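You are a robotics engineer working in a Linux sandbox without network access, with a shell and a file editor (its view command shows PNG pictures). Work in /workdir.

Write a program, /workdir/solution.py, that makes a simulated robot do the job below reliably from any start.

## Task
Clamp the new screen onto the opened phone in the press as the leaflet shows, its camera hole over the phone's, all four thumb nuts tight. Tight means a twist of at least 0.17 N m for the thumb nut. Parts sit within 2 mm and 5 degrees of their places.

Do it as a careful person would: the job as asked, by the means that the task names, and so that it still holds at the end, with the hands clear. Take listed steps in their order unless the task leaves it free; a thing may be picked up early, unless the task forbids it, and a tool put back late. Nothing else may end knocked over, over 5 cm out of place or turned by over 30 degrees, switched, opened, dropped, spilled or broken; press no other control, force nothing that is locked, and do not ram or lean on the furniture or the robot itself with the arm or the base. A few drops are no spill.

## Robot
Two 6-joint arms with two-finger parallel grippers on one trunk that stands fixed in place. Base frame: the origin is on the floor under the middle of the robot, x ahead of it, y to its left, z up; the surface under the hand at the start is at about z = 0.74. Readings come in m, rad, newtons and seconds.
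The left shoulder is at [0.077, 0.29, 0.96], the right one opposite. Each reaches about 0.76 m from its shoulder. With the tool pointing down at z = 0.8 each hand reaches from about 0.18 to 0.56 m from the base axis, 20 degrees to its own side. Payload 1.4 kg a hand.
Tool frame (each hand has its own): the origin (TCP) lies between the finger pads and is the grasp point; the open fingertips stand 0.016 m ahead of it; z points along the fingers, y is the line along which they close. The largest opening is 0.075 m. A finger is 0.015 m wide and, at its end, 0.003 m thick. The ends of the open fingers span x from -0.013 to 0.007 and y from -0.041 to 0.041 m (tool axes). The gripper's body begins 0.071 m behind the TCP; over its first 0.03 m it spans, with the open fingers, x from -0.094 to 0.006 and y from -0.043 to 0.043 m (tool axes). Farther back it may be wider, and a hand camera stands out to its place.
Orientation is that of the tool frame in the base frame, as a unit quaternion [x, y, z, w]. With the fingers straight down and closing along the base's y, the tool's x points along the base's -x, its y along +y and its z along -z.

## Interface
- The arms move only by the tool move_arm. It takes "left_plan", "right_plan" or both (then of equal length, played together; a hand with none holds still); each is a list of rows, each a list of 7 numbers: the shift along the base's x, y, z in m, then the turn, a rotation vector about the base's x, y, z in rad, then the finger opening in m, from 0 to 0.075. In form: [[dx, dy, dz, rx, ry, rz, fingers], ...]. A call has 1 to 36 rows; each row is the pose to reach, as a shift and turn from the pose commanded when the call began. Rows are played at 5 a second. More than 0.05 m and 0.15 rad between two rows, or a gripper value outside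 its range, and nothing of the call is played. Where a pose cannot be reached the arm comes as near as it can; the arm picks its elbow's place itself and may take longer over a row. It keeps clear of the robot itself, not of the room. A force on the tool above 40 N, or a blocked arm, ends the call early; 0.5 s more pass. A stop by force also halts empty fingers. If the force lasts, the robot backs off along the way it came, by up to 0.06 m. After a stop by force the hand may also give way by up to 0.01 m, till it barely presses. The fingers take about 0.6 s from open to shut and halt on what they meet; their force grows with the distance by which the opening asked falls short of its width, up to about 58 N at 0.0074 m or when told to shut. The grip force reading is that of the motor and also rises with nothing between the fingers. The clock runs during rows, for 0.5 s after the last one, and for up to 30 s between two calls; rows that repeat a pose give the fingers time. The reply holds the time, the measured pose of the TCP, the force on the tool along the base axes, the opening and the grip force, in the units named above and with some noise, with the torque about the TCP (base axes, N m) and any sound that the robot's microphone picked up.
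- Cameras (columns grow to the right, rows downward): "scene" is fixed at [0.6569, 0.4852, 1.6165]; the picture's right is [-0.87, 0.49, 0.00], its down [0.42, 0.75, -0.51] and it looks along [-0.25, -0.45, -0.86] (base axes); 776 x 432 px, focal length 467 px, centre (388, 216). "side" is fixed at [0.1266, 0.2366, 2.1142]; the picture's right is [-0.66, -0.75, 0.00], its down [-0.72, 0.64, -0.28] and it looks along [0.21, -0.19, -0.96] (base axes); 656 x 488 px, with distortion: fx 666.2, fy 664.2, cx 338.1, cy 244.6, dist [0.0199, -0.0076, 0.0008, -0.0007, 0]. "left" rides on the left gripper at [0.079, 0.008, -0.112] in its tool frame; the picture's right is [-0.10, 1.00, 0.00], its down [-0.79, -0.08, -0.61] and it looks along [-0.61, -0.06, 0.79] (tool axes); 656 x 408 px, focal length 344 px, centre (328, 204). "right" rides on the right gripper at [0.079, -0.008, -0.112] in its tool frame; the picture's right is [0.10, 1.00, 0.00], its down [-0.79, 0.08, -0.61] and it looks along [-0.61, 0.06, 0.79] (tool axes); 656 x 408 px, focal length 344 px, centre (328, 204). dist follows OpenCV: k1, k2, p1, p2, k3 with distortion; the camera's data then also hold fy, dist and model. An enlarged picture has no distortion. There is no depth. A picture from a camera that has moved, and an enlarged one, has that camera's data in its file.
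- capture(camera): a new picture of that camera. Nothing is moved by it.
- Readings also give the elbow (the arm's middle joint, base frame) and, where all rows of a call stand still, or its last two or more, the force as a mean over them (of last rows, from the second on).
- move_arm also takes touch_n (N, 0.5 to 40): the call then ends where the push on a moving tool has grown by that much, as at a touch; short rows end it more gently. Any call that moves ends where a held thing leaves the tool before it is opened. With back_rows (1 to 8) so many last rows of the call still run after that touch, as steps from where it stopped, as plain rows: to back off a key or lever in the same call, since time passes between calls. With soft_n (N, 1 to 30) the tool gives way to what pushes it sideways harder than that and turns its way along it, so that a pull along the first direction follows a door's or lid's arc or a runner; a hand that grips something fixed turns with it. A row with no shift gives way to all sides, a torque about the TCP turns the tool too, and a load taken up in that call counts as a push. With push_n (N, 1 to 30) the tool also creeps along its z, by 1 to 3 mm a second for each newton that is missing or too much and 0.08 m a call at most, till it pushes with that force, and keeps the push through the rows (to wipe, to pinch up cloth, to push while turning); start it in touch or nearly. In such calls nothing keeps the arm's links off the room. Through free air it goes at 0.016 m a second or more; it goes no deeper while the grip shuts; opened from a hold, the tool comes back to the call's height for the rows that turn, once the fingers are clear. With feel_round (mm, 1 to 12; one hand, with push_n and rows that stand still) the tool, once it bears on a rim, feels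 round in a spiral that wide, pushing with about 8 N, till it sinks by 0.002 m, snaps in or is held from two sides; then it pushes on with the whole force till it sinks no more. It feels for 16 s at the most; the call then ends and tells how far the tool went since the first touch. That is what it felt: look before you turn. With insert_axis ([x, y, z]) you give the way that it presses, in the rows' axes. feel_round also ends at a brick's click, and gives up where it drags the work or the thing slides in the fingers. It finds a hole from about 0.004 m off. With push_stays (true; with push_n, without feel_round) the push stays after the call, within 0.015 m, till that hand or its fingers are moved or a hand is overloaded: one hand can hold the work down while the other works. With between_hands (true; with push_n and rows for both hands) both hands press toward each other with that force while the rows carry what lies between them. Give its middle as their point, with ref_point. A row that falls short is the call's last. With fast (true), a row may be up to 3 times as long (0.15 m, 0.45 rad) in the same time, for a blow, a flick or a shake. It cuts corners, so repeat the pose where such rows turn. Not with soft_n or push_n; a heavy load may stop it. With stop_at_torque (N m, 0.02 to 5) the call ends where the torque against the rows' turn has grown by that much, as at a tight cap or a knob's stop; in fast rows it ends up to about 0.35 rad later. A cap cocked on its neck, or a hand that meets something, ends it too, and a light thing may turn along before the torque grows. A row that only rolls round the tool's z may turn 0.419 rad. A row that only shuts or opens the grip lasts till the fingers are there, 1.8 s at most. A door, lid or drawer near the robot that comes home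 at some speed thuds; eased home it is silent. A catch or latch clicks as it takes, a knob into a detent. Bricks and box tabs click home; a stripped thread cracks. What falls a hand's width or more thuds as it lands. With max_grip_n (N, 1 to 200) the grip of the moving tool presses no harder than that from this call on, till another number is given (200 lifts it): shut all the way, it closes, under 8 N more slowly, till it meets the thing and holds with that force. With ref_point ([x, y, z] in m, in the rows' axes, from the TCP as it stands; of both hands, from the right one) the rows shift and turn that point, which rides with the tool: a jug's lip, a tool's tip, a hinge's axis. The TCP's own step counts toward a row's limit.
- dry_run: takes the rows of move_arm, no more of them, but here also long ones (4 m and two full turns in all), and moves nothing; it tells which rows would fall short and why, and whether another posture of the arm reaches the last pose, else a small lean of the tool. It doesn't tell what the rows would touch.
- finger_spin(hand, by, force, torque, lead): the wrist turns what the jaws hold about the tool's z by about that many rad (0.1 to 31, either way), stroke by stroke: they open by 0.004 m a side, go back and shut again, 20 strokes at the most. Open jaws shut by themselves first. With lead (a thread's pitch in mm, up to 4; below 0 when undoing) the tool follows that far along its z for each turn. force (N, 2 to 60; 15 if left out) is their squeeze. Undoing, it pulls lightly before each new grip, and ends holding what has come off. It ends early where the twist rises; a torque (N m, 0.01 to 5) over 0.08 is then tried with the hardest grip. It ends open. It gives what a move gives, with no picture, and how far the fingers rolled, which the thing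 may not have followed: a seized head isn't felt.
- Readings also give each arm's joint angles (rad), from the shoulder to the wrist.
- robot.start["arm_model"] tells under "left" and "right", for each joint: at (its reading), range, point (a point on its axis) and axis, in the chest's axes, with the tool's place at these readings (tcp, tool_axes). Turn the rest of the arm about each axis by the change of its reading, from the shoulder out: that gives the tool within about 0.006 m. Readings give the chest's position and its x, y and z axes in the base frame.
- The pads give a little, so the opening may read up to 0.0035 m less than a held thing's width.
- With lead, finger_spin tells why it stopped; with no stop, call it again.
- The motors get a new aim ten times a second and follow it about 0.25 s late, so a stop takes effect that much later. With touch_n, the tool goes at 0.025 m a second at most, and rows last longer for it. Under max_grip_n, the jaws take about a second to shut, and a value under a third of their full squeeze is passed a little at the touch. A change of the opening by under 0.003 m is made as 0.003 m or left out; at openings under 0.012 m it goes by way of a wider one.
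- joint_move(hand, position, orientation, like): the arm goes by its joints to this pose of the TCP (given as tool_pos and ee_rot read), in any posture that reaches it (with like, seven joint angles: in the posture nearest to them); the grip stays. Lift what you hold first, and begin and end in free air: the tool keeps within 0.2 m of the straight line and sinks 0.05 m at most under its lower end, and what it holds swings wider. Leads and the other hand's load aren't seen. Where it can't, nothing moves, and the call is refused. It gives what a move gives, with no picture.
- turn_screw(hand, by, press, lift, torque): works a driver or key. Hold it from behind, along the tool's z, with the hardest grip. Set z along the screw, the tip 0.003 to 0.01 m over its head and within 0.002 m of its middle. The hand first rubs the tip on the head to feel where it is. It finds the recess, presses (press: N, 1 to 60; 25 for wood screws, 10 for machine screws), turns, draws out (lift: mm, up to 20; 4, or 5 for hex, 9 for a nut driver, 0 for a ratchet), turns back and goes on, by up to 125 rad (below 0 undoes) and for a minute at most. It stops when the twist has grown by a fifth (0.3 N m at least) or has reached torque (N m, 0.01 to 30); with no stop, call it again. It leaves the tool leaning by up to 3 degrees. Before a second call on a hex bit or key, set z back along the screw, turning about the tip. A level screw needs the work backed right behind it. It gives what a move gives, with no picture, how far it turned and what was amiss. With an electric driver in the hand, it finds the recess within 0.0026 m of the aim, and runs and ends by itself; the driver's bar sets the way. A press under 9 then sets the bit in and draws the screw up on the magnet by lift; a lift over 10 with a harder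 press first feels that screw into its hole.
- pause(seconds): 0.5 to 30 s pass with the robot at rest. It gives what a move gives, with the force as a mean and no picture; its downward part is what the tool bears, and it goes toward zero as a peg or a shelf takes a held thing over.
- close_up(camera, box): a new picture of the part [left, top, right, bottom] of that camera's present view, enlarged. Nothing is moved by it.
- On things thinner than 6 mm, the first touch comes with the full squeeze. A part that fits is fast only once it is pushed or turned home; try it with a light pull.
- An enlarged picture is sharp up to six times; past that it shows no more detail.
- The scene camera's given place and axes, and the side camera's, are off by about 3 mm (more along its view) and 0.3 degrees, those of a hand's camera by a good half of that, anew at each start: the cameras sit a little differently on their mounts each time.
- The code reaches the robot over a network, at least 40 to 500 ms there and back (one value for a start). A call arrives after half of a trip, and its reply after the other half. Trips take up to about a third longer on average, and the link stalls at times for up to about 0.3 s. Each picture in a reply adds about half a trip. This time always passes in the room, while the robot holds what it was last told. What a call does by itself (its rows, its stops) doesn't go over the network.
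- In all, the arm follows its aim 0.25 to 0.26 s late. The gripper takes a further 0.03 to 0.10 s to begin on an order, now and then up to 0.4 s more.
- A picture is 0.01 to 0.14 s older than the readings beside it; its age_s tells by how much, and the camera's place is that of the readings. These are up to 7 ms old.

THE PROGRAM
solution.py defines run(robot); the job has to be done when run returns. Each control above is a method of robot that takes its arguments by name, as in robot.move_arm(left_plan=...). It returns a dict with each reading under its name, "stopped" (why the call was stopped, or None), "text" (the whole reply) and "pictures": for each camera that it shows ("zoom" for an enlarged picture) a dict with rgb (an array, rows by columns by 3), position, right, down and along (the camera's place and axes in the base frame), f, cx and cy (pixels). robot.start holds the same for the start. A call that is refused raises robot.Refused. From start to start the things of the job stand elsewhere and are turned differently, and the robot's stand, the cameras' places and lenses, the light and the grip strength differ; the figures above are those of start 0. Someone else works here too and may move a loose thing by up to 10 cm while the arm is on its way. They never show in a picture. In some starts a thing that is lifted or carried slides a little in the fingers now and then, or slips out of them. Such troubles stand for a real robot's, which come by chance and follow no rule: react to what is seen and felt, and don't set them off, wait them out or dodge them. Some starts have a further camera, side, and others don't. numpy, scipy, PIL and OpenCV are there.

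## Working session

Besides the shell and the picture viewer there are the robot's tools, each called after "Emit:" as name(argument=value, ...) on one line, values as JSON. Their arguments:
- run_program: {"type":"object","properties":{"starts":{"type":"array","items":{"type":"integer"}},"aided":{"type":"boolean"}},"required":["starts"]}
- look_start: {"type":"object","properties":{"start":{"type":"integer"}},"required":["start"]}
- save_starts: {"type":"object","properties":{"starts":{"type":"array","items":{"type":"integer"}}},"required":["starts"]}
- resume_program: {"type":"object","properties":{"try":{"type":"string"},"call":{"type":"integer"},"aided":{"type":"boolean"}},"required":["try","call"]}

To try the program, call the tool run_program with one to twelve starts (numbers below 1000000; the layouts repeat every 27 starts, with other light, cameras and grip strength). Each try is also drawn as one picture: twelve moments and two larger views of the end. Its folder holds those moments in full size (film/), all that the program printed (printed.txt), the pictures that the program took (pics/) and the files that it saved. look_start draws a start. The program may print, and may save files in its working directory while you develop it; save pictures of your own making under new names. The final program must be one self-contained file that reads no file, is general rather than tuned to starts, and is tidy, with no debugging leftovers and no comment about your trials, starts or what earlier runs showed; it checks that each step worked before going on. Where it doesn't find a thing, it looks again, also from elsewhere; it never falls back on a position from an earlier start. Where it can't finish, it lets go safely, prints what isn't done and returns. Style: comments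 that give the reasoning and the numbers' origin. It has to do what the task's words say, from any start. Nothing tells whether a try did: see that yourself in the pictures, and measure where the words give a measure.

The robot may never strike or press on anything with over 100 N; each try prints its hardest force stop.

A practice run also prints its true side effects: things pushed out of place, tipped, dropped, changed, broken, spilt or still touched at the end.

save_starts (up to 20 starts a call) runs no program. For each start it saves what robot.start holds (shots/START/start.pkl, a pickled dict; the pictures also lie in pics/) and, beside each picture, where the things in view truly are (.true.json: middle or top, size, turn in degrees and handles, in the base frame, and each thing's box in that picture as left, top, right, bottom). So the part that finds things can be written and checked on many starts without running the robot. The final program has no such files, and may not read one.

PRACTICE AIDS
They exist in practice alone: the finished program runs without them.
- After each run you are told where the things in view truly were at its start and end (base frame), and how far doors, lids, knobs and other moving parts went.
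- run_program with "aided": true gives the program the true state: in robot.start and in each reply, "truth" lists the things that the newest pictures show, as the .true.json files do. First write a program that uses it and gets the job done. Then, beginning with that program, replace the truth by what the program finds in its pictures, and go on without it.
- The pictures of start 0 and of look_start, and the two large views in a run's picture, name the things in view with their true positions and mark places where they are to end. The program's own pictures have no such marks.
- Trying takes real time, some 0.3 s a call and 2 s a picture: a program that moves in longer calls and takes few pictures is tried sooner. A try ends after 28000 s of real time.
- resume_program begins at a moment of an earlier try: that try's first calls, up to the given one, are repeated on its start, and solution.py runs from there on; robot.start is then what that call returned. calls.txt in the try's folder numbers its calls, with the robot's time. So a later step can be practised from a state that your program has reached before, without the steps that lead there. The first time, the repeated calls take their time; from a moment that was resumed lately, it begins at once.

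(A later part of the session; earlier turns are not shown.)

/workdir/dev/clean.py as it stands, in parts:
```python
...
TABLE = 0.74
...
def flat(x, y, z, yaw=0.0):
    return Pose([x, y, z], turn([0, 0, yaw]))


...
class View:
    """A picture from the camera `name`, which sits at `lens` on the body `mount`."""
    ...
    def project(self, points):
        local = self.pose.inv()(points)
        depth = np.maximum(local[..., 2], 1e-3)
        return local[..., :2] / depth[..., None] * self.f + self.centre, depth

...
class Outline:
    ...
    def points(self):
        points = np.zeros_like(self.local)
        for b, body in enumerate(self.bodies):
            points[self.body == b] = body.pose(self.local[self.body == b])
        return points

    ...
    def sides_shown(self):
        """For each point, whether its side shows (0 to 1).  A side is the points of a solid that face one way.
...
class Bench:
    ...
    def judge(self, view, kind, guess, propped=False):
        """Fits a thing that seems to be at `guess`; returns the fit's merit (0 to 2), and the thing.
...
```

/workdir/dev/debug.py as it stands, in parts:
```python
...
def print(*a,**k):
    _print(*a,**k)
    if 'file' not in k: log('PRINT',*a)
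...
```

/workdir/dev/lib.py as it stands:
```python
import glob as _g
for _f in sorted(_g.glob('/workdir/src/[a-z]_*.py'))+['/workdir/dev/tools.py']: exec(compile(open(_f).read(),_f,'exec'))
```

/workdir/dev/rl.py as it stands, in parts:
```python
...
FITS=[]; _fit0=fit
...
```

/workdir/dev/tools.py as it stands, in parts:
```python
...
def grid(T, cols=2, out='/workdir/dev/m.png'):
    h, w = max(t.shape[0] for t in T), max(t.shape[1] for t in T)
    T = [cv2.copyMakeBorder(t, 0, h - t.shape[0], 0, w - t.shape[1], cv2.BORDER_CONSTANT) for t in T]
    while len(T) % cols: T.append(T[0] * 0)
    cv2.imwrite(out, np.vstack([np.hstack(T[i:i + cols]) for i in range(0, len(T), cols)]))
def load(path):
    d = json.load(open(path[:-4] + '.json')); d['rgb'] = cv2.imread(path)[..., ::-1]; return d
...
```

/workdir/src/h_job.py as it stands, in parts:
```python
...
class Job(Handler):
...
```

View /workdir/dev/m.png

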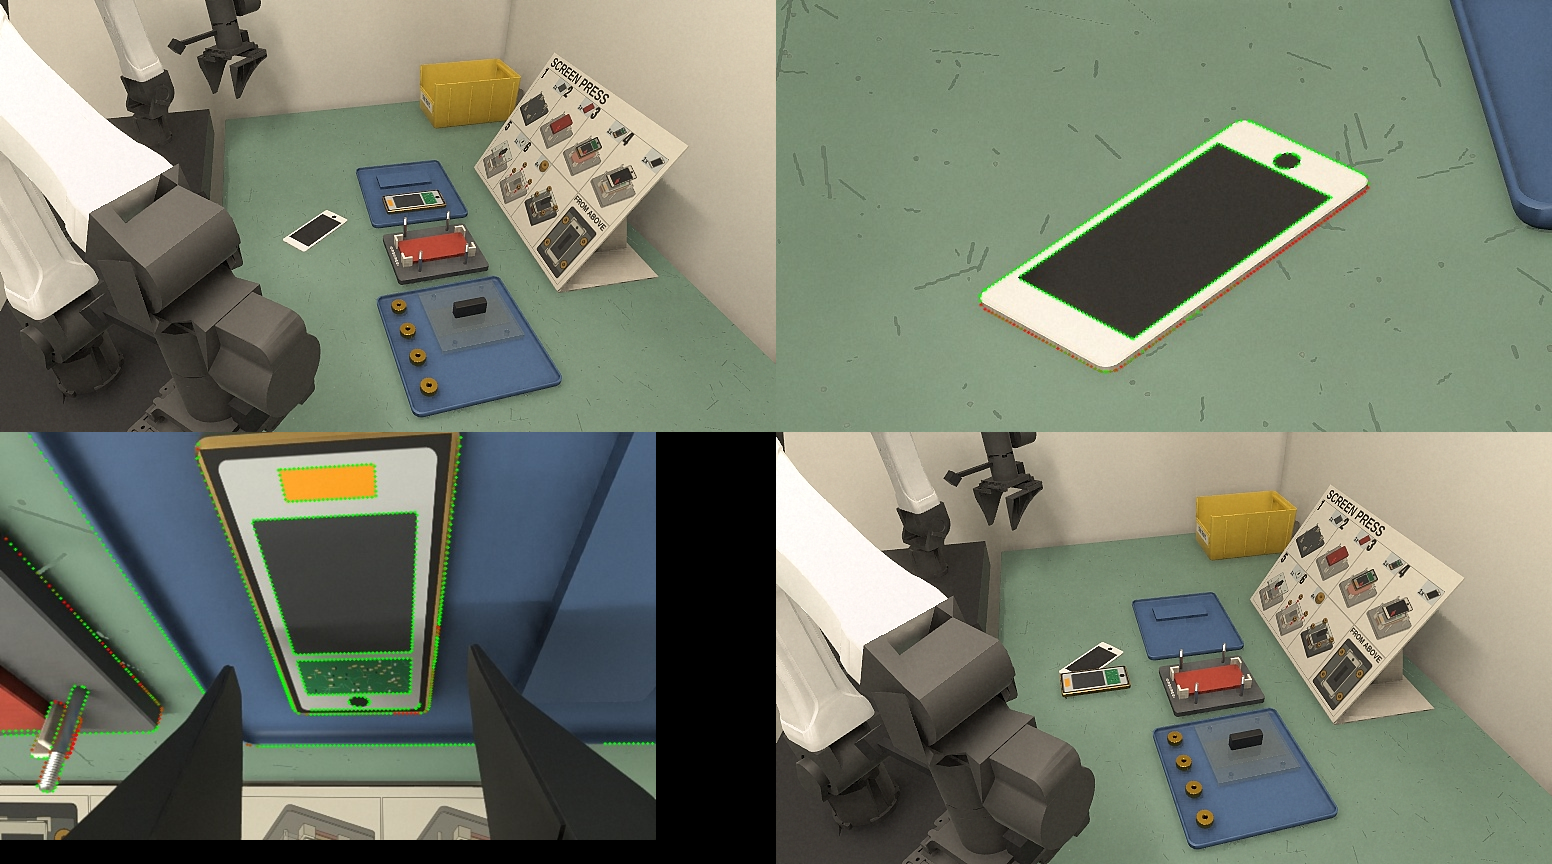

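```bash
cd /workdir; cat > dev/t2.py <<'E'
exec(open('/workdir/dev/rl.py').read())
run='/workdir/runs/041_start28'
class R: start=pickle.load(open(run+'/state_start.pkl','rb'))
print(open(run+'/calls.txt').read().split('\n')[:8])
B=Job(R); T=[]
def sides(o):
    im=o.view.rgb[...,::-1].astype(np.uint8).copy()
    for p,l in zip(o.view.project(o.points())[0],o.sides_shown()): cv2.circle(im,tuple(int(v) for v in np.round(p*16)),14,(0,int(255*l),int(255*(1-l))),-1,cv2.LINE_AA,4)
    return im
for call,kind,pose in [(6,'bed',flat(.5067,-.0648,TABLE)),(27,'nut',flat(.407,-.342,TABLE+.004))]:
    v=View(pic(run,call),B.scene_camera,name='scene')
    m,t=B.judge(v,kind,pose); print(m,t.presence); T.append(sides(FITS[-1]))
T+= [pic(run,5)['rgb'][...,::-1].copy(), pic(run,110)['rgb'][...,::-1].copy()]
grid(T)
E
python3 dev/t2.py
```

```text
['1 1.1 s pause', '2 5.5 s move_arm', '3 6.7 s pause', '4 9.2 s move_arm', '5 9.4 s capture', '6 10.3 s close_up', '7 10.6 s close_up', '8 11.0 s close_up']
1.3669433034107 0.836286241961171
1.0852829604379581 0.6838572648855356
```

View /workdir/dev/m.png

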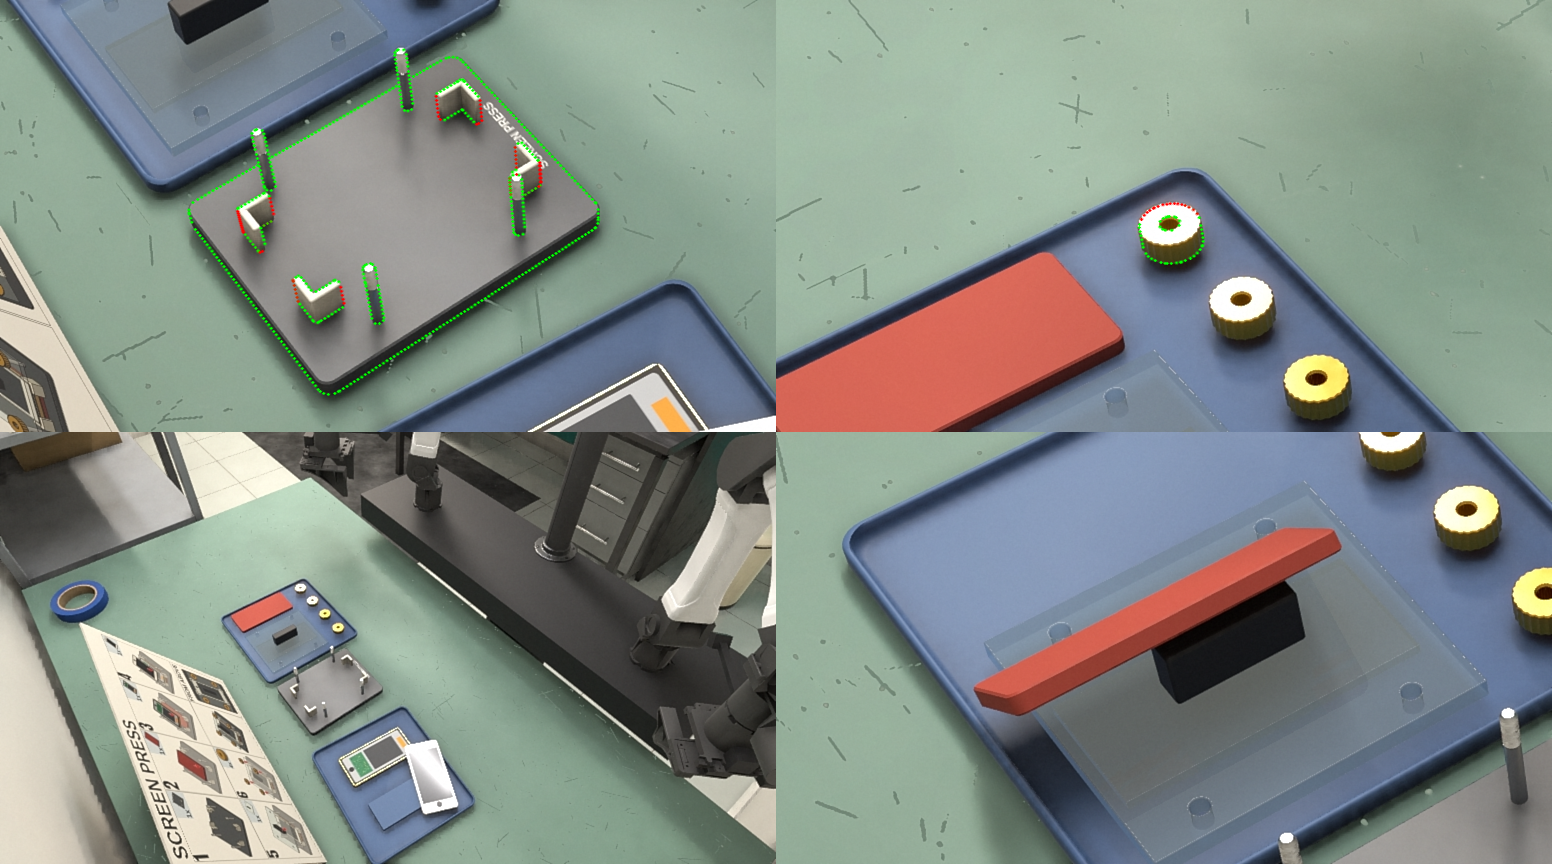

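```bash
cd /workdir && ls src dev runs | head -150 && wc -l src/*.py
```

```text
dev:
__pycache__
an1.py
an10.py
an11.py
an12.py
an2.py
an3.py
an4.py
an5.py
an6.py
an7.py
an8.pkl
an8.py
an9.py
base.py
build.sh
cal.py
cl1.py
cl_0.pkl
cl_1.pkl
clean.py
debug.py
dims.pkl
ed.py
err0.pkl
full.py
kin.py
lib.py
m.png
m2.png
mont.py
o0.txt
o1.txt
o2.txt
p1.py
p2.py
p3.py
p4.py
plot.py
pres1.py
pres2.py
pres3.py
pres_0.pkl
pres_1.pkl
rl.py
scenes0.png
scenes1.png
scenes2.png
scenes3.png
slips.py
src_037
src_041
src_before_job
summ.py
t1.py
t2.py
t3.py
t4.py
t5.py
t6.py
t7.py
t8.py
tools.py
tri.py
v.py
vis.py
vv.py
x1.py
x10.py
x2.py
x3.py
x4.py
x5.py
x6.py
x7.py
x8.py
x9.py

runs:
002_start0
004_start0
005_start0
006_start0
007_start0
008_start0
009_start0
010_start0
011_start0
012_start0
013_start0
014_start10
014_start13
014_start2
014_start5
015_start13
015_start2
015_start5
016_start7
017_start7
018_start7
019_start7
020_start0
020_start7
021_start7
022_start7
023_start7
024_start0
025_start0
025_start7
026_start0
027_start0
028_start27
029_start5
030_start5
031_start5
032_start5
033_start5
034_start5
035_start5
036_start5
037_start1
037_start11
037_start13
037_start16
037_start2
037_start3
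037_start7
037_start9
038_start0
038_start10
038_start11
038_start12
038_start13
038_start14
038_start15
038_start3
038_start4
038_start6
038_start8
038_start9
039_start0
039_start10
039_start12
039_start14
039_start15
039_start18
039_start4
039_start5
039_start6
   83 src/a_geometry.py
  133 src/b_models.py
  330 src/c_vision.py
  250 src/d_arm.py
  224 src/e_bench.py
  152 src/f_plans.py
  293 src/g_job.py
  146 src/h_job.py
 1611 total
```

```bash
cd /workdir && cat src/a_*.py src/b_*.py src/c_*.py
```

```text
"""Clamps a new screen onto an opened phone in the screen press.

The leaflet's order is: red pad, phone, screen, clear plate, four thumb nuts, with both camera holes at the
end of the bed that is away from the robot.

The arms are soft and their readings are off by millimetres and degrees, while the bed's guides leave half a
millimetre.  So nothing is done by dead reckoning: the outlines of small 3-D models are fitted to the pictures,
which tells where the fingers, the held part and the bed are relative to each other, and the arm is moved by
the difference.  Lengths are in metres, except in the models and where MM is written.
"""
from collections import Counter

import cv2
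import numpy as np
from scipy.spatial import ConvexHull
from scipy.spatial.transform import Rotation

MM = 1e-3
DEG = np.pi / 180
TABLE = 0.74


class Trouble(Exception):
    """A step did not work out; the caller may look again and repeat it."""


# ---------------------------------------------------------------------------------------------------- poses

def turn(vector):
    return cv2.Rodrigues(np.array(vector, float))[0]


def unturn(matrix):
    return Rotation.from_matrix(matrix).as_rotvec()


def wrap(angle, period=2 * np.pi):
    return (angle + period / 2) % period - period / 2


class Pose:
    """A place p and axes R.  Small changes are 6-vectors: a shift, then a turn about p, both in base axes."""

    def __init__(self, p=(0, 0, 0), R=None):
        self.p = np.array(p, float)
        self.R = np.eye(3) if R is None else R

    def __matmul__(self, other):
        return Pose(self.p + self.R @ other.p, self.R @ other.R)

    def __call__(self, points):
        return np.asarray(points) @ self.R.T + self.p

    def inv(self):
        return Pose(-self.R.T @ self.p, self.R.T)

    def moved(self, change):
        return Pose(self.p + change[:3], turn(change[3:]) @ self.R)

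    def minus(self, other):
        return np.r_[self.p - other.p, unturn(self.R @ other.R.T)]

    def raised(self, height):
        return Pose(self.p + [0, 0, height], self.R)

    @property
    def yaw(self):
        return np.arctan2(self.R[1, 0], self.R[0, 0])

    @property
    def tilt(self):
        return np.arccos(np.clip(self.R[2, 2], -1, 1))


def flat(x, y, z, yaw=0.0):
    return Pose([x, y, z], turn([0, 0, yaw]))


def spread(shift, angle, axes=None):
    """Square root of a pose's covariance, from standard deviations in mm and degrees along the given axes."""
    sizes = np.diag(np.r_[np.ones(3) * shift * MM, np.ones(3) * angle * DEG])
    return sizes if axes is None else np.kron(np.eye(2), axes) @ sizes


# --------------------------------------------------------------------------------------------------- models

# What tells the inside of a thing from what is around it: weights on the step in log R, G, B across its
# outline, divided by a typical step.  Steps in the logarithm do not depend on a camera's gain or colour cast.
CUES = {
    'red': np.array([1, -1.4, .4]) / .60,       # weighted so that gold and white are near zero
    'light': np.array([1, 1, 1]) / .75,
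    'dark': np.array([-1, -1, -1]) / .75,
    'gold': np.array([.6, .4, -1]) / .40,
    'brass': np.array([.6, .4, -1]) / .40,      # named apart, since a nut shows well in front of the covered phone
    'green': np.array([-1, 1, 0]) / .30,
    'grey': np.array([.6, -1, .4]) / .10,       # against the green mat
    'blue': np.array([0, -1, 1]) / .25,
    'clear': np.array([1, .3, -.3]) / .12,      # the plate is a thin milky veil
    'any': None,                                # steel mirrors whatever is near
}


class Solid:
    """A convex solid.  With a cue its outline is looked for in pictures; if opaque it hides other outlines, and
    if opaque or `hard` it is in the hand's way."""

    def __init__(self, points, cue=None, opaque=True, hard=False, weight=1.0):
        self.points, self.opaque, self.hard, self.weight = np.array(points) * MM, opaque, opaque or hard, weight
        self.low, self.high = self.points.min(0), self.points.max(0)
        self.cue = list(CUES).index(cue) if cue else None
        self.centre = self.points.mean(0)
        self.radius = np.linalg.norm(self.points - self.centre, axis=1).max()
        hull = ConvexHull(self.points)
        self.triangles, self.planes = self.points[hull.simplices], np.unique(hull.equations.round(7), axis=0)
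        edges = [(np.delete(hull.simplices[i], k), hull.equations[[i, j]])
                 for i, others in enumerate(hull.neighbors) for k, j in enumerate(others)
                 if i < j and hull.equations[i, :3] @ hull.equations[j, :3] < 1 - 1e-7]
        self.edges = self.points[np.array([ends for ends, _ in edges])]
        self.edge_faces = np.array([faces for _, faces in edges])

    def distance(self, points):
        """How far points lie outside the solid (a little too small near its edges)."""
        return (points @ self.planes[:, :3].T + self.planes[:, 3]).max(1)

    def entry(self, origin, rays):
        """How far along each ray it enters the solid; infinite where it misses."""
        slope = rays @ self.planes[:, :3].T
        with np.errstate(divide='ignore', invalid='ignore'):
            t = -(self.planes[:, :3] @ origin + self.planes[:, 3]) / slope
        enter = np.where(slope < 0, t, -np.inf).max(1)
        leave = np.where(slope > 0, t, np.inf).min(1)
        return np.where((enter < leave) & (leave > 0), enter, np.inf)


def skin(solids, spacing):
    """Points about `spacing` apart all over the solids."""
    points = []
    for a, b, c in np.vstack([solid.triangles for solid in solids]):
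        n = int(np.linalg.norm([b - a, c - a, c - b], axis=1).max() / spacing) + 1
        points += [a + (i * (b - a) + j * (c - a)) / n for i in range(n + 1) for j in range(n + 1 - i)]
    points = np.array(points)
    return points[np.unique(np.rint(points / spacing * [1, 2, 1]), axis=0, return_index=True)[1]]


def slab(length, width, low, high, corner=0.0, bevel=0.0, at=(0, 0), **looks):
    """A box with rounded corners and bevelled rims."""
    arc = np.linspace(0, 1, 7 if corner > 2 else 3) if corner else np.array([.5])
    levels = [(low, bevel), (low + bevel, 0), (high - bevel, 0), (high, bevel)] if bevel else [(low, 0), (high, 0)]
    points = []
    for z, inset in levels:
        r = max(corner - inset, 0.01)
        for k, (sx, sy) in enumerate([(1, 1), (-1, 1), (-1, -1), (1, -1)]):
            points += [[at[0] + sx * (length / 2 - inset - r) + r * np.cos(a),
                        at[1] + sy * (width / 2 - inset - r) + r * np.sin(a), z] for a in np.pi / 2 * (k + arc)]
    return Solid(points, **looks)


def disc(diameter, low, high, bevel=0.0, **more):
    return slab(diameter + .01, diameter + .01, low, high, diameter / 2, bevel, **more)


def patch(length, width, z, **more):
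    return slab(length, width, z, z + .05, opaque=False, **more)


def spot(diameter, z, **more):
    return disc(diameter, z, z + .05, opaque=False, **more)


def pad(width):
    return [slab(125.7, width, 0, 8, 4.8, .5, cue='red')]


def tray(length, width):
    """The blue outline, the floor, and the four sides of the rim."""
    rims = [slab(length - 14, 5, 0, 11, at=(0, s * (width / 2 - 2.5))) for s in (1, -1)]
    rims += [slab(5, width - 14, 0, 11, at=(s * (length / 2 - 2.5), 0)) for s in (1, -1)]
    return [slab(length, width, 0, 11, 11, 1, cue='blue', opaque=False, weight=.5), slab(length - 8, width - 8, 0, 4)] + rims


# Sizes in mm, as measured in enlarged pictures.  Each model has its origin in the middle of its underside and
# x along its length, toward the camera hole where it has one.
RIM = 11 * MM
CORNERS = [(1, 1), (-1, -1), (1, -1), (-1, 1)]
STUDS = [(42 * sx, 50 * sy) for sx, sy in CORNERS]       # in crosswise order
MODELS = {
    'bed': [slab(166, 132, 2, 14, 7, 1, cue='grey')]
    + [disc(5.7, 14, 45, at=at, cue='any') for at in STUDS]
    + [disc(5.85, 45, 58, .6, at=at, cue='any') for at in STUDS]
    + [slab(16.8, 4, 14, 33.8, .9, .6, at=(59.0 * sx, 32.4 * sy), cue='light') for sx, sy in CORNERS]
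    + [slab(4, 16.8, 14, 33.8, .9, .6, at=(65.4 * sx, 26.0 * sy), cue='light') for sx, sy in CORNERS],
    'pad': pad(59.6),
    'phone': [slab(125.6, 59, 0, 9, 4.5, .7, cue='gold', weight=.4),
              patch(116.1, 50.6, 9, corner=3, cue='light'),
              patch(58.5, 42.3, 9, at=(-12.2, 0), cue='dark'),
              patch(24.3, 42.3, 9, at=(33, 0), cue='green'),
              patch(8.5, 22.2, 9, at=(-50.6, 0), cue='brass'),
              spot(8.9, 9, at=(51.5, 0), cue='dark')],
    'screen': [slab(125.9, 59.9, 0, 3, 5, .4, cue='light'),
               patch(93.7, 51.4, 3, at=(-.7, 0), cue='dark'),
               spot(8.9, 3, at=(52.6, 0), cue='dark', weight=4)],      # the hole alone tells the ends apart
    'plate': [slab(51.7, 13.7, 12, 36, 1.2, .8, cue='dark'),
              slab(131.7, 123.8, 0, 12, opaque=False, hard=True),
              patch(131.7, 123.8, 11.8, cue='clear'),
              patch(118, 54, 4, cue='clear', weight=.3)]
    + [spot(7.6, 11.8, at=at, cue='any') for at in STUDS],
    'nut': [disc(23.6, 4.4, 15, .4, cue='brass'), disc(12.6, 0, 4.4, .4, cue='brass', weight=.5), spot(8, 15, cue='dark')],
    'parts tray': tray(220, 226),
    # One half of this tray has a low block, which hardly shows; so both halves are taken to have it.
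    'phone tray': tray(200, 226) + [slab(116, 50, 4, 11, at=(0, y), opaque=False, hard=True) for y in (45, -45)],
}

# Heights over the table.
GUIDE_TOP, STUD_TOP = 33.8 * MM, 58 * MM
LEVELS = {'pad': 14 * MM, 'phone': 22 * MM, 'screen': 31 * MM, 'plate': 34 * MM}     # undersides, in the leaflet's order
NUT_SET_ON, NUT_DOWN, PITCH = 52 * MM, 46 * MM, 1 * MM       # a nut's underside before and after its six turns

# --------------------------------------------------------------------------------------------------- vision

class Body:
    """Solids with a pose.  If `doubt` is given, fit() may move it that far from `prior`."""

    def __init__(self, solids, pose, doubt=None):
        self.solids = solids
        self.expect(pose, doubt)

    def expect(self, pose, doubt=None):
        self.pose, self.prior, self.doubt = pose, pose, doubt


class Rider:
    """Solids that move with another body, as the fingers do with the hand."""
    doubt = None

    def __init__(self, solids, carrier, offset=Pose()):
        self.solids, self.carrier, self.offset = solids, carrier, offset

    @property
    def pose(self):
        return self.carrier.pose @ self.offset


def given_pose(picture):
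    """The camera's pose as the robot tells it; the axes come rounded and are made square again."""
    u, _, vt = np.linalg.svd(np.array([picture['right'], picture['down'], picture['along']], float).T)
    return Pose(picture['position'], u @ vt)


class View:
    """A picture from the camera `name`, which sits at `lens` on the body `mount`."""

    def __init__(self, picture, mount, lens=Pose(), name=None):
        self.rgb = np.ascontiguousarray(picture['rgb'], np.float32)
        self.size = np.array(self.rgb.shape[1::-1])
        self.f = float(picture['f'])
        self.centre = np.array([picture['cx'], picture['cy']]) - .5       # pixel k covers k to k + 1
        self.mount, self.lens, self.name = mount, lens, name

    @property
    def pose(self):
        return self.mount.pose @ self.lens

    def project(self, points):
        local = self.pose.inv()(points)
        depth = np.maximum(local[..., 2], 1e-3)
        return local[..., :2] / depth[..., None] * self.f + self.centre, depth

    def rays(self, pixels):
        xy = (np.asarray(pixels) - self.centre) / self.f
        return np.concatenate([xy, np.ones_like(xy[..., :1])], -1) @ self.pose.R.T

    def slopes(self, points, directions, pivot):
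        """How far the points' pixels move along `directions` for a small change of pose about `pivot`."""
        pixels, depth = self.project(points)
        slope = np.c_[directions * self.f, ((self.centre - pixels) * directions).sum(1)] / depth[:, None]
        slope = slope @ self.pose.R.T
        return np.c_[slope, np.cross(points - pivot, slope)]

    def levelled(self, low, high, z, pixel):
        """The picture as if the camera looked straight down: there a thing looks the same wherever it lies."""
        eye = self.pose.p
        f = (eye[2] - z) / pixel
        size = np.ceil((np.array(high) - low) / pixel).astype(int)
        picture = {'rgb': np.zeros((size[1], size[0], 3)), 'f': f,
                   'cx': (eye[0] - low[0]) / pixel, 'cy': (high[1] - eye[1]) / pixel}
        level = View(picture, Body([], Pose(eye, np.diag([1., -1, -1]))))
        source, depth = self.project(eye + level.rays(np.dstack(np.meshgrid(*map(np.arange, size)))))
        blur = max(0.4 * pixel * self.f / (np.median(depth) * (eye[2] - z)), 0.1)
        level.rgb = cv2.remap(cv2.GaussianBlur(self.rgb, (0, 0), blur), source.astype(np.float32), None,
                              cv2.INTER_LINEAR, borderMode=cv2.BORDER_REPLICATE)
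        return level


class Outline:
    """Points on the outlines of some bodies that a view should show, with their outward normals."""

    def __init__(self, view, bodies, hiding=(), spacing=4.0):
        self.view, self.bodies = view, bodies
        self.keep(np.concatenate([self.trace(b, s, spacing) for b, body in enumerate(bodies)
                                  for s, solid in enumerate(body.solids) if solid.cue is not None]))
        self.whole = self.weight.sum()
        pixels, depth = view.project(self.points())
        self.keep(self.table[(depth > .02) & (pixels > 2).all(1) & (pixels < view.size - 3).all(1)])
        self.keep(self.table[self.unhidden(list(bodies) + list(hiding))])

    def keep(self, table):
        self.table, self.local, self.weight = table, table[:, :3], table[:, 5]
        self.normal = table[:, 3:5] / np.maximum(np.linalg.norm(table[:, 3:5], axis=1, keepdims=True), 1e-12)
        self.body, self.solid, self.cue = table[:, 6:9].T.astype(int)

    def trace(self, b, s, spacing):
        """A solid's outline consists of the edges between a face turned toward the camera and one turned away."""
        pose, solid, eye = self.bodies[b].pose, self.bodies[b].solids[s], self.view.pose
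        origin = pose.inv()(eye.p)
        front = solid.edge_faces[..., :3] @ origin + solid.edge_faces[..., 3] > 0
        first, second = (solid.edges[front[:, 0] != front[:, 1]] - origin).transpose(1, 0, 2)
        normal = np.cross(first, second)
        normal *= -np.sign(normal @ (solid.centre - origin))[:, None]
        seen_length = np.arctan2(np.linalg.norm(normal, axis=1), (first * second).sum(1)) * self.view.f
        run = np.r_[0, np.cumsum(seen_length)]
        along = np.arange(min(spacing, run[-1]) / 2, run[-1], spacing)
        k = np.searchsorted(run, along, side='right') - 1
        points = origin + first[k] + ((along - run[k]) / seen_length[k])[:, None] * (second - first)[k]
        return np.c_[points, normal[k] @ pose.R.T @ eye.R[:, :2], np.tile([solid.weight, b, s, solid.cue], (len(k), 1))]

    def unhidden(self, bodies):
        """False for points behind or within 3 px of something nearer, or in front of something of the same colour."""
        eye = self.view.pose.p
        pixels, depth = self.view.project(self.points())
        rays = [self.view.rays(pixels + aside * self.normal) for aside in (.3, 3)]
        unit = rays[0] / np.linalg.norm(rays[0], axis=1, keepdims=True)
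        shown = np.ones(len(depth), bool)
        for b, body in enumerate(bodies):
            pose = body.pose
            origin, own = pose.inv()(eye), self.body == b
            # A ray 3 px beside a point may meet the face that the point lies on somewhat earlier.
            limit = depth - .7 * MM - 12 * depth / self.view.f * own
            for s, solid in enumerate(body.solids):
                if not solid.opaque:
                    continue
                toward = pose(solid.centre) - eye
                near = shown & (toward @ toward - (unit @ toward) ** 2 < (1.2 * solid.radius) ** 2)
                near &= ~(own & (self.solid == s))
                if near.any():
                    entry = np.minimum(*(solid.entry(origin, ray[near] @ pose.R) for ray in rays))
                    shown[near] = (entry >= limit[near]) & ~((self.cue[near] == solid.cue) & np.isfinite(entry))
        return shown

    def points(self):
        points = np.zeros_like(self.local)
        for b, body in enumerate(self.bodies):
            points[self.body == b] = body.pose(self.local[self.body == b])
        return points

    def scan(self, reach):
        """Notes the colour steps within `reach` px across the outline: where they are and how well they suit."""
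        self.start = self.view.project(self.points())[0]
        steps = np.arange(-reach, reach + 1)
        self.place = self.step = self.score = np.zeros((len(self.start), len(steps)))
        if not len(self.start):
            return
        lines = self.start[:, None] + np.arange(-reach - 2, reach + 3)[:, None] * self.normal[:, None]
        tangent = self.normal[:, None, ::-1] * [1, -1]
        colour = np.mean([cv2.remap(self.view.rgb, (lines + k * tangent).astype(np.float32), None, cv2.INTER_LINEAR,
                                    borderMode=cv2.BORDER_REPLICATE) for k in (-1.3, 0, 1.3)], 0)

        def at(values, offset):
            return values[:, 2 + offset:2 + offset + len(steps)]

        log = np.log(colour + 12)           # the offset keeps the grain in black from counting as steps
        step = (at(log, -1) + at(log, -2) - at(log, 1) - at(log, 2)) / 2
        self.step = np.linalg.norm(step, axis=2) / .35
        for k, cue in enumerate(CUES.values()):
            if cue is not None:
                self.step[self.cue == k] = step[self.cue == k] @ cue
        before, here, after = (np.linalg.norm(at(colour, k + 1) - at(colour, k - 1), axis=2) for k in (-1, 0, 1))
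        peak = (here >= before) & (here > after) & (here > 4)
        self.place = steps + peak * .5 * (before - after) / np.minimum(before - 2 * here + after, -1e-6)
        self.score = peak * np.tanh(np.maximum(self.step, 0))

    def gaps(self):
        pixels = self.view.project(self.points())[0]
        return self.place - ((pixels - self.start) * self.normal).sum(1)[:, None]

    def match(self, width):
        """Each point's distance to its likeliest edge, and the trust in that edge (0 to 1)."""
        gap = self.gaps()
        trust = self.score / (1 + (gap / width) ** 2) ** 2
        best = np.arange(len(gap)), trust.argmax(1)
        return gap[best], trust[best]

    def sides_shown(self):
        """For each point, whether its side shows (0 to 1).  A side is the points of a solid that face one way.

        It shows if most of them lie on a step, even a faint one; clutter gives strong steps at a few points."""
        hits = np.clip(2 * np.where(abs(self.gaps()) < 1.5, self.step, 0).max(1), 0, 1)
        ways = np.rint(np.arctan2(self.normal[:, 1], self.normal[:, 0]) / (np.pi / 4)).astype(int) % 8
        sides = (self.body * 32 + self.solid) * 8 + ways
        return np.clip((np.bincount(sides, hits)[sides] / np.bincount(sides)[sides] - .35) / .4, 0, 1)

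    def weights(self, bodies):
        return self.weight * np.array([body in bodies for body in self.bodies])[self.body]


def support(outline, bodies, width=2.0):
    """How closely the bodies' outlines lie on strong edges (0 to 1); a few points alone count for little."""
    weights = outline.weights(bodies)
    return weights @ outline.match(width)[1] / (weights.sum() + 6)


def presence(outline, bodies, least=0):
    """The share of the bodies' outlines that shows at all, reckoned from `least` points at the least."""
    weights = outline.weights(bodies) * ~np.isin(outline.cue, [list(CUES).index(faint) for faint in ('clear', 'any')])
    return weights @ outline.sides_shown() / max(weights.sum() + 4, least)


def fit(view, bodies, hiding=(), widths=(6, 3, 1.5), spacing=4.0):
    """Moves the doubtful bodies and camera till the outlines lie on the picture's edges (Gauss-Newton).

    Each of `widths` is one round, in which edges much farther off than that many pixels are ignored."""
    free = [body for body in dict.fromkeys(list(bodies) + [view.mount]) if body.doubt is not None]
    slots = {body: slice(6 * i, 6 * i + 6) for i, body in enumerate(free)}
    for width in widths:
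        outline = Outline(view, bodies, hiding, spacing)
        outline.scan(int(2.5 * width) + 2)
        for _ in range(5 if free else 0):
            points, (gap, trust) = outline.points(), outline.match(width)
            slopes = np.zeros((len(gap), 6 * len(free)))
            for b, body in enumerate(bodies):
                if body in slots:
                    own = outline.body == b
                    slopes[own, slots[body]] = view.slopes(points[own], outline.normal[own], body.pose.p)
            if view.mount in slots:
                slopes[:, slots[view.mount]] = -view.slopes(points, outline.normal, view.mount.pose.p)
            weighted = slopes.T * (trust * outline.weight / (width ** 2 + 1))
            normal, pull = weighted @ slopes, weighted @ gap
            for body, slot in slots.items():
                stiffness = np.linalg.inv(body.doubt @ body.doubt.T)
                normal[slot, slot] += stiffness
                pull[slot] += stiffness @ body.prior.minus(body.pose)
            covariance = np.linalg.inv(normal)
            for body, slot in slots.items():
                body.pose, body.covariance = body.pose.moved(covariance[slot] @ pull), covariance[slot, slot]
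    return outline


class EdgeMaps(dict):
    """For each cue and each of 16 directions: how much every pixel of a shrunk view looks like such an edge."""

    def __init__(self, view, scale, border):
        small = cv2.resize(view.rgb, None, fx=scale, fy=scale, interpolation=cv2.INTER_AREA)
        self.log, self.scale, self.border = np.log(cv2.GaussianBlur(small, (0, 0), .6) + 12), scale, border

    def __missing__(self, key):
        cue = list(CUES.values())[key[0]]
        channel = self.log @ np.float32(CUES['light'] if cue is None else cue)
        gx, gy = cv2.Sobel(channel, -1, 1, 0), cv2.Sobel(channel, -1, 0, 1)
        size = np.hypot(gx, gy) + 1e-6
        strength = np.tanh(size / 3.5)          # Sobel gives about 3.5 for a soft step of 1
        for k, angle in enumerate(np.float32(np.arange(16) * np.pi / 8)):
            facing = -(gx * np.cos(angle) + gy * np.sin(angle)) / size
            like = strength * np.square(np.square(facing if cue is None else np.maximum(facing, 0)))
            like = cv2.blur(cv2.dilate(like, np.ones((2, 2))), (2, 2), anchor=(0, 0))
            self[key[0], k] = np.pad(like, self.border)
        return self[key]

    def votes(self, outline, pixels, reach):
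        """The outline's mean likeness when drawn at `pixels`, for every shift up to `reach` (x, y)."""
        rx, ry = reach
        total = np.zeros((2 * ry + 1, 2 * rx + 1), np.float32)
        places = np.rint((pixels + .5) * self.scale - .5).astype(int) + self.border
        bins = np.rint(np.arctan2(outline.normal[:, 1], outline.normal[:, 0]) / (np.pi / 8)).astype(int) % 16
        for (x, y), k, cue, weight in zip(places, bins, outline.cue, outline.weight):
            part = self[cue, k][max(y - ry, 0):y + ry + 1, max(x - rx, 0):x + rx + 1]
            if part.shape == total.shape:
                cv2.scaleAdd(part, weight, total, total)
        return total / outline.weight.sum()


def seek(view, mover, bodies, hiding=(), scale=.5, draws=200):
    """Finds `mover`, which is the one body or else the view's mount, from farther off than fit() can.

    Poses drawn from its doubt are slid over the shrunk picture, and the best few are fitted."""
    outline = Outline(view, bodies, hiding)
    if len(outline.table) < 8:
        return
    outline.keep(outline.table[::len(outline.table) // 130 + 1])
    home, shapes, shifts = view.project(outline.points())[0], [], []
    for draw in np.random.default_rng(0).normal(size=(draws, 6)) * np.linspace(0, 1.4, draws)[:, None] ** .5:
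        mover.pose = mover.prior.moved(mover.doubt @ draw)
        pixels = view.project(outline.points())[0]
        shifts.append((pixels - home).mean(0))
        shapes.append(pixels - shifts[-1])
    reach = np.clip(np.ceil(3 * np.std(shifts, 0) * scale).astype(int) + 2, 3, 40)
    maps, guesses = EdgeMaps(view, scale, 2 * reach.max()), []
    for pixels in shapes:
        _, best, _, where = cv2.minMaxLoc(maps.votes(outline, pixels, reach))
        guesses.append((best, pixels + (where - reach) / scale))
    tried, results, movable = [], [], list(dict.fromkeys([mover] + list(bodies)))
    for _, targets in sorted(guesses, key=lambda guess: -guess[0])[:draws // 4]:
        if len(tried) < 5 and all(np.abs(targets - other).mean() * scale > 1.2 for other in tried):
            tried.append(targets)
            for body in movable:
                body.pose = body.prior
            drag(mover, outline, targets)
            fitted = fit(view, bodies, hiding, (2 / scale, 1 / scale), 3 / scale)
            results.append((support(fitted, bodies, 1 / scale), [body.pose for body in movable]))
    for body, pose in zip(movable, max(results, key=lambda result: result[0])[1]):
        body.pose = pose


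def drag(mover, outline, targets):
    """Gives `mover` the likeliest pose that brings the outline's points near the target pixels."""
    view, stiffness = outline.view, np.linalg.inv(mover.doubt @ mover.doubt.T)
    for _ in range(3):
        points = outline.points()
        slopes = np.vstack([view.slopes(points, np.tile(axis, (len(points), 1)), mover.pose.p) for axis in np.eye(2)])
        slopes *= -1 if mover is view.mount else 1
        gaps = (targets - view.project(points)[0]).T.ravel()
        weighted = slopes.T * 10 / len(points)
        pull = weighted @ gaps + stiffness @ mover.prior.minus(mover.pose)
        mover.pose = mover.pose.moved(np.linalg.solve(weighted @ slopes + stiffness, pull))


def sweep(view, solids, low, high, z, period, count, pixel=2 * MM):
    """The likeliest poses of a thing that lies flat at height z between the corners `low` and `high`.

    It looks the same after a turn by `period`."""
    size = max(np.linalg.norm(solid.points[:, :2], axis=1).max() for solid in solids)
    middle, reach = (np.array(low) + high) / 2, np.ceil((np.array(high) - low) / 2 / pixel).astype(int)
    level = view.levelled(np.array(low) - 1.3 * size, np.array(high) + 1.3 * size, z + 8 * MM, pixel)
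    maps, found = EdgeMaps(level, 1, 4), []
    for yaw in np.arange(0, period + 1e-9, 2.5 * pixel / size):       # the far corner moves 2.5 px a step
        outline = Outline(level, [Body(solids, flat(*middle, z, yaw))], spacing=np.clip(size / pixel / 10, 1, 5))
        votes = maps.votes(outline, level.project(outline.points())[0], reach)
        for _ in range(count if period == 0 else 3):
            _, best, _, where = cv2.minMaxLoc(votes)
            found.append((best, flat(*middle + (where - reach) * [pixel, -pixel], z, yaw)))
            cv2.circle(votes, where, int(max(12 * MM, .25 * size) / pixel), 0, -1)
    poses = []
    for _, pose in sorted(found, key=lambda entry: -entry[0]):
        near = [other for other in poses if np.linalg.norm(pose.p - other.p) < .7 * size]
        if len(poses) < count and len(near) < 2 and all(np.linalg.norm(pose.p - other.p) > max(8 * MM, .2 * size)
                                                        or abs(wrap(pose.yaw - other.yaw, period + 1e-9)) > 12 * DEG for other in near):
            poses.append(pose)
    return poses
```

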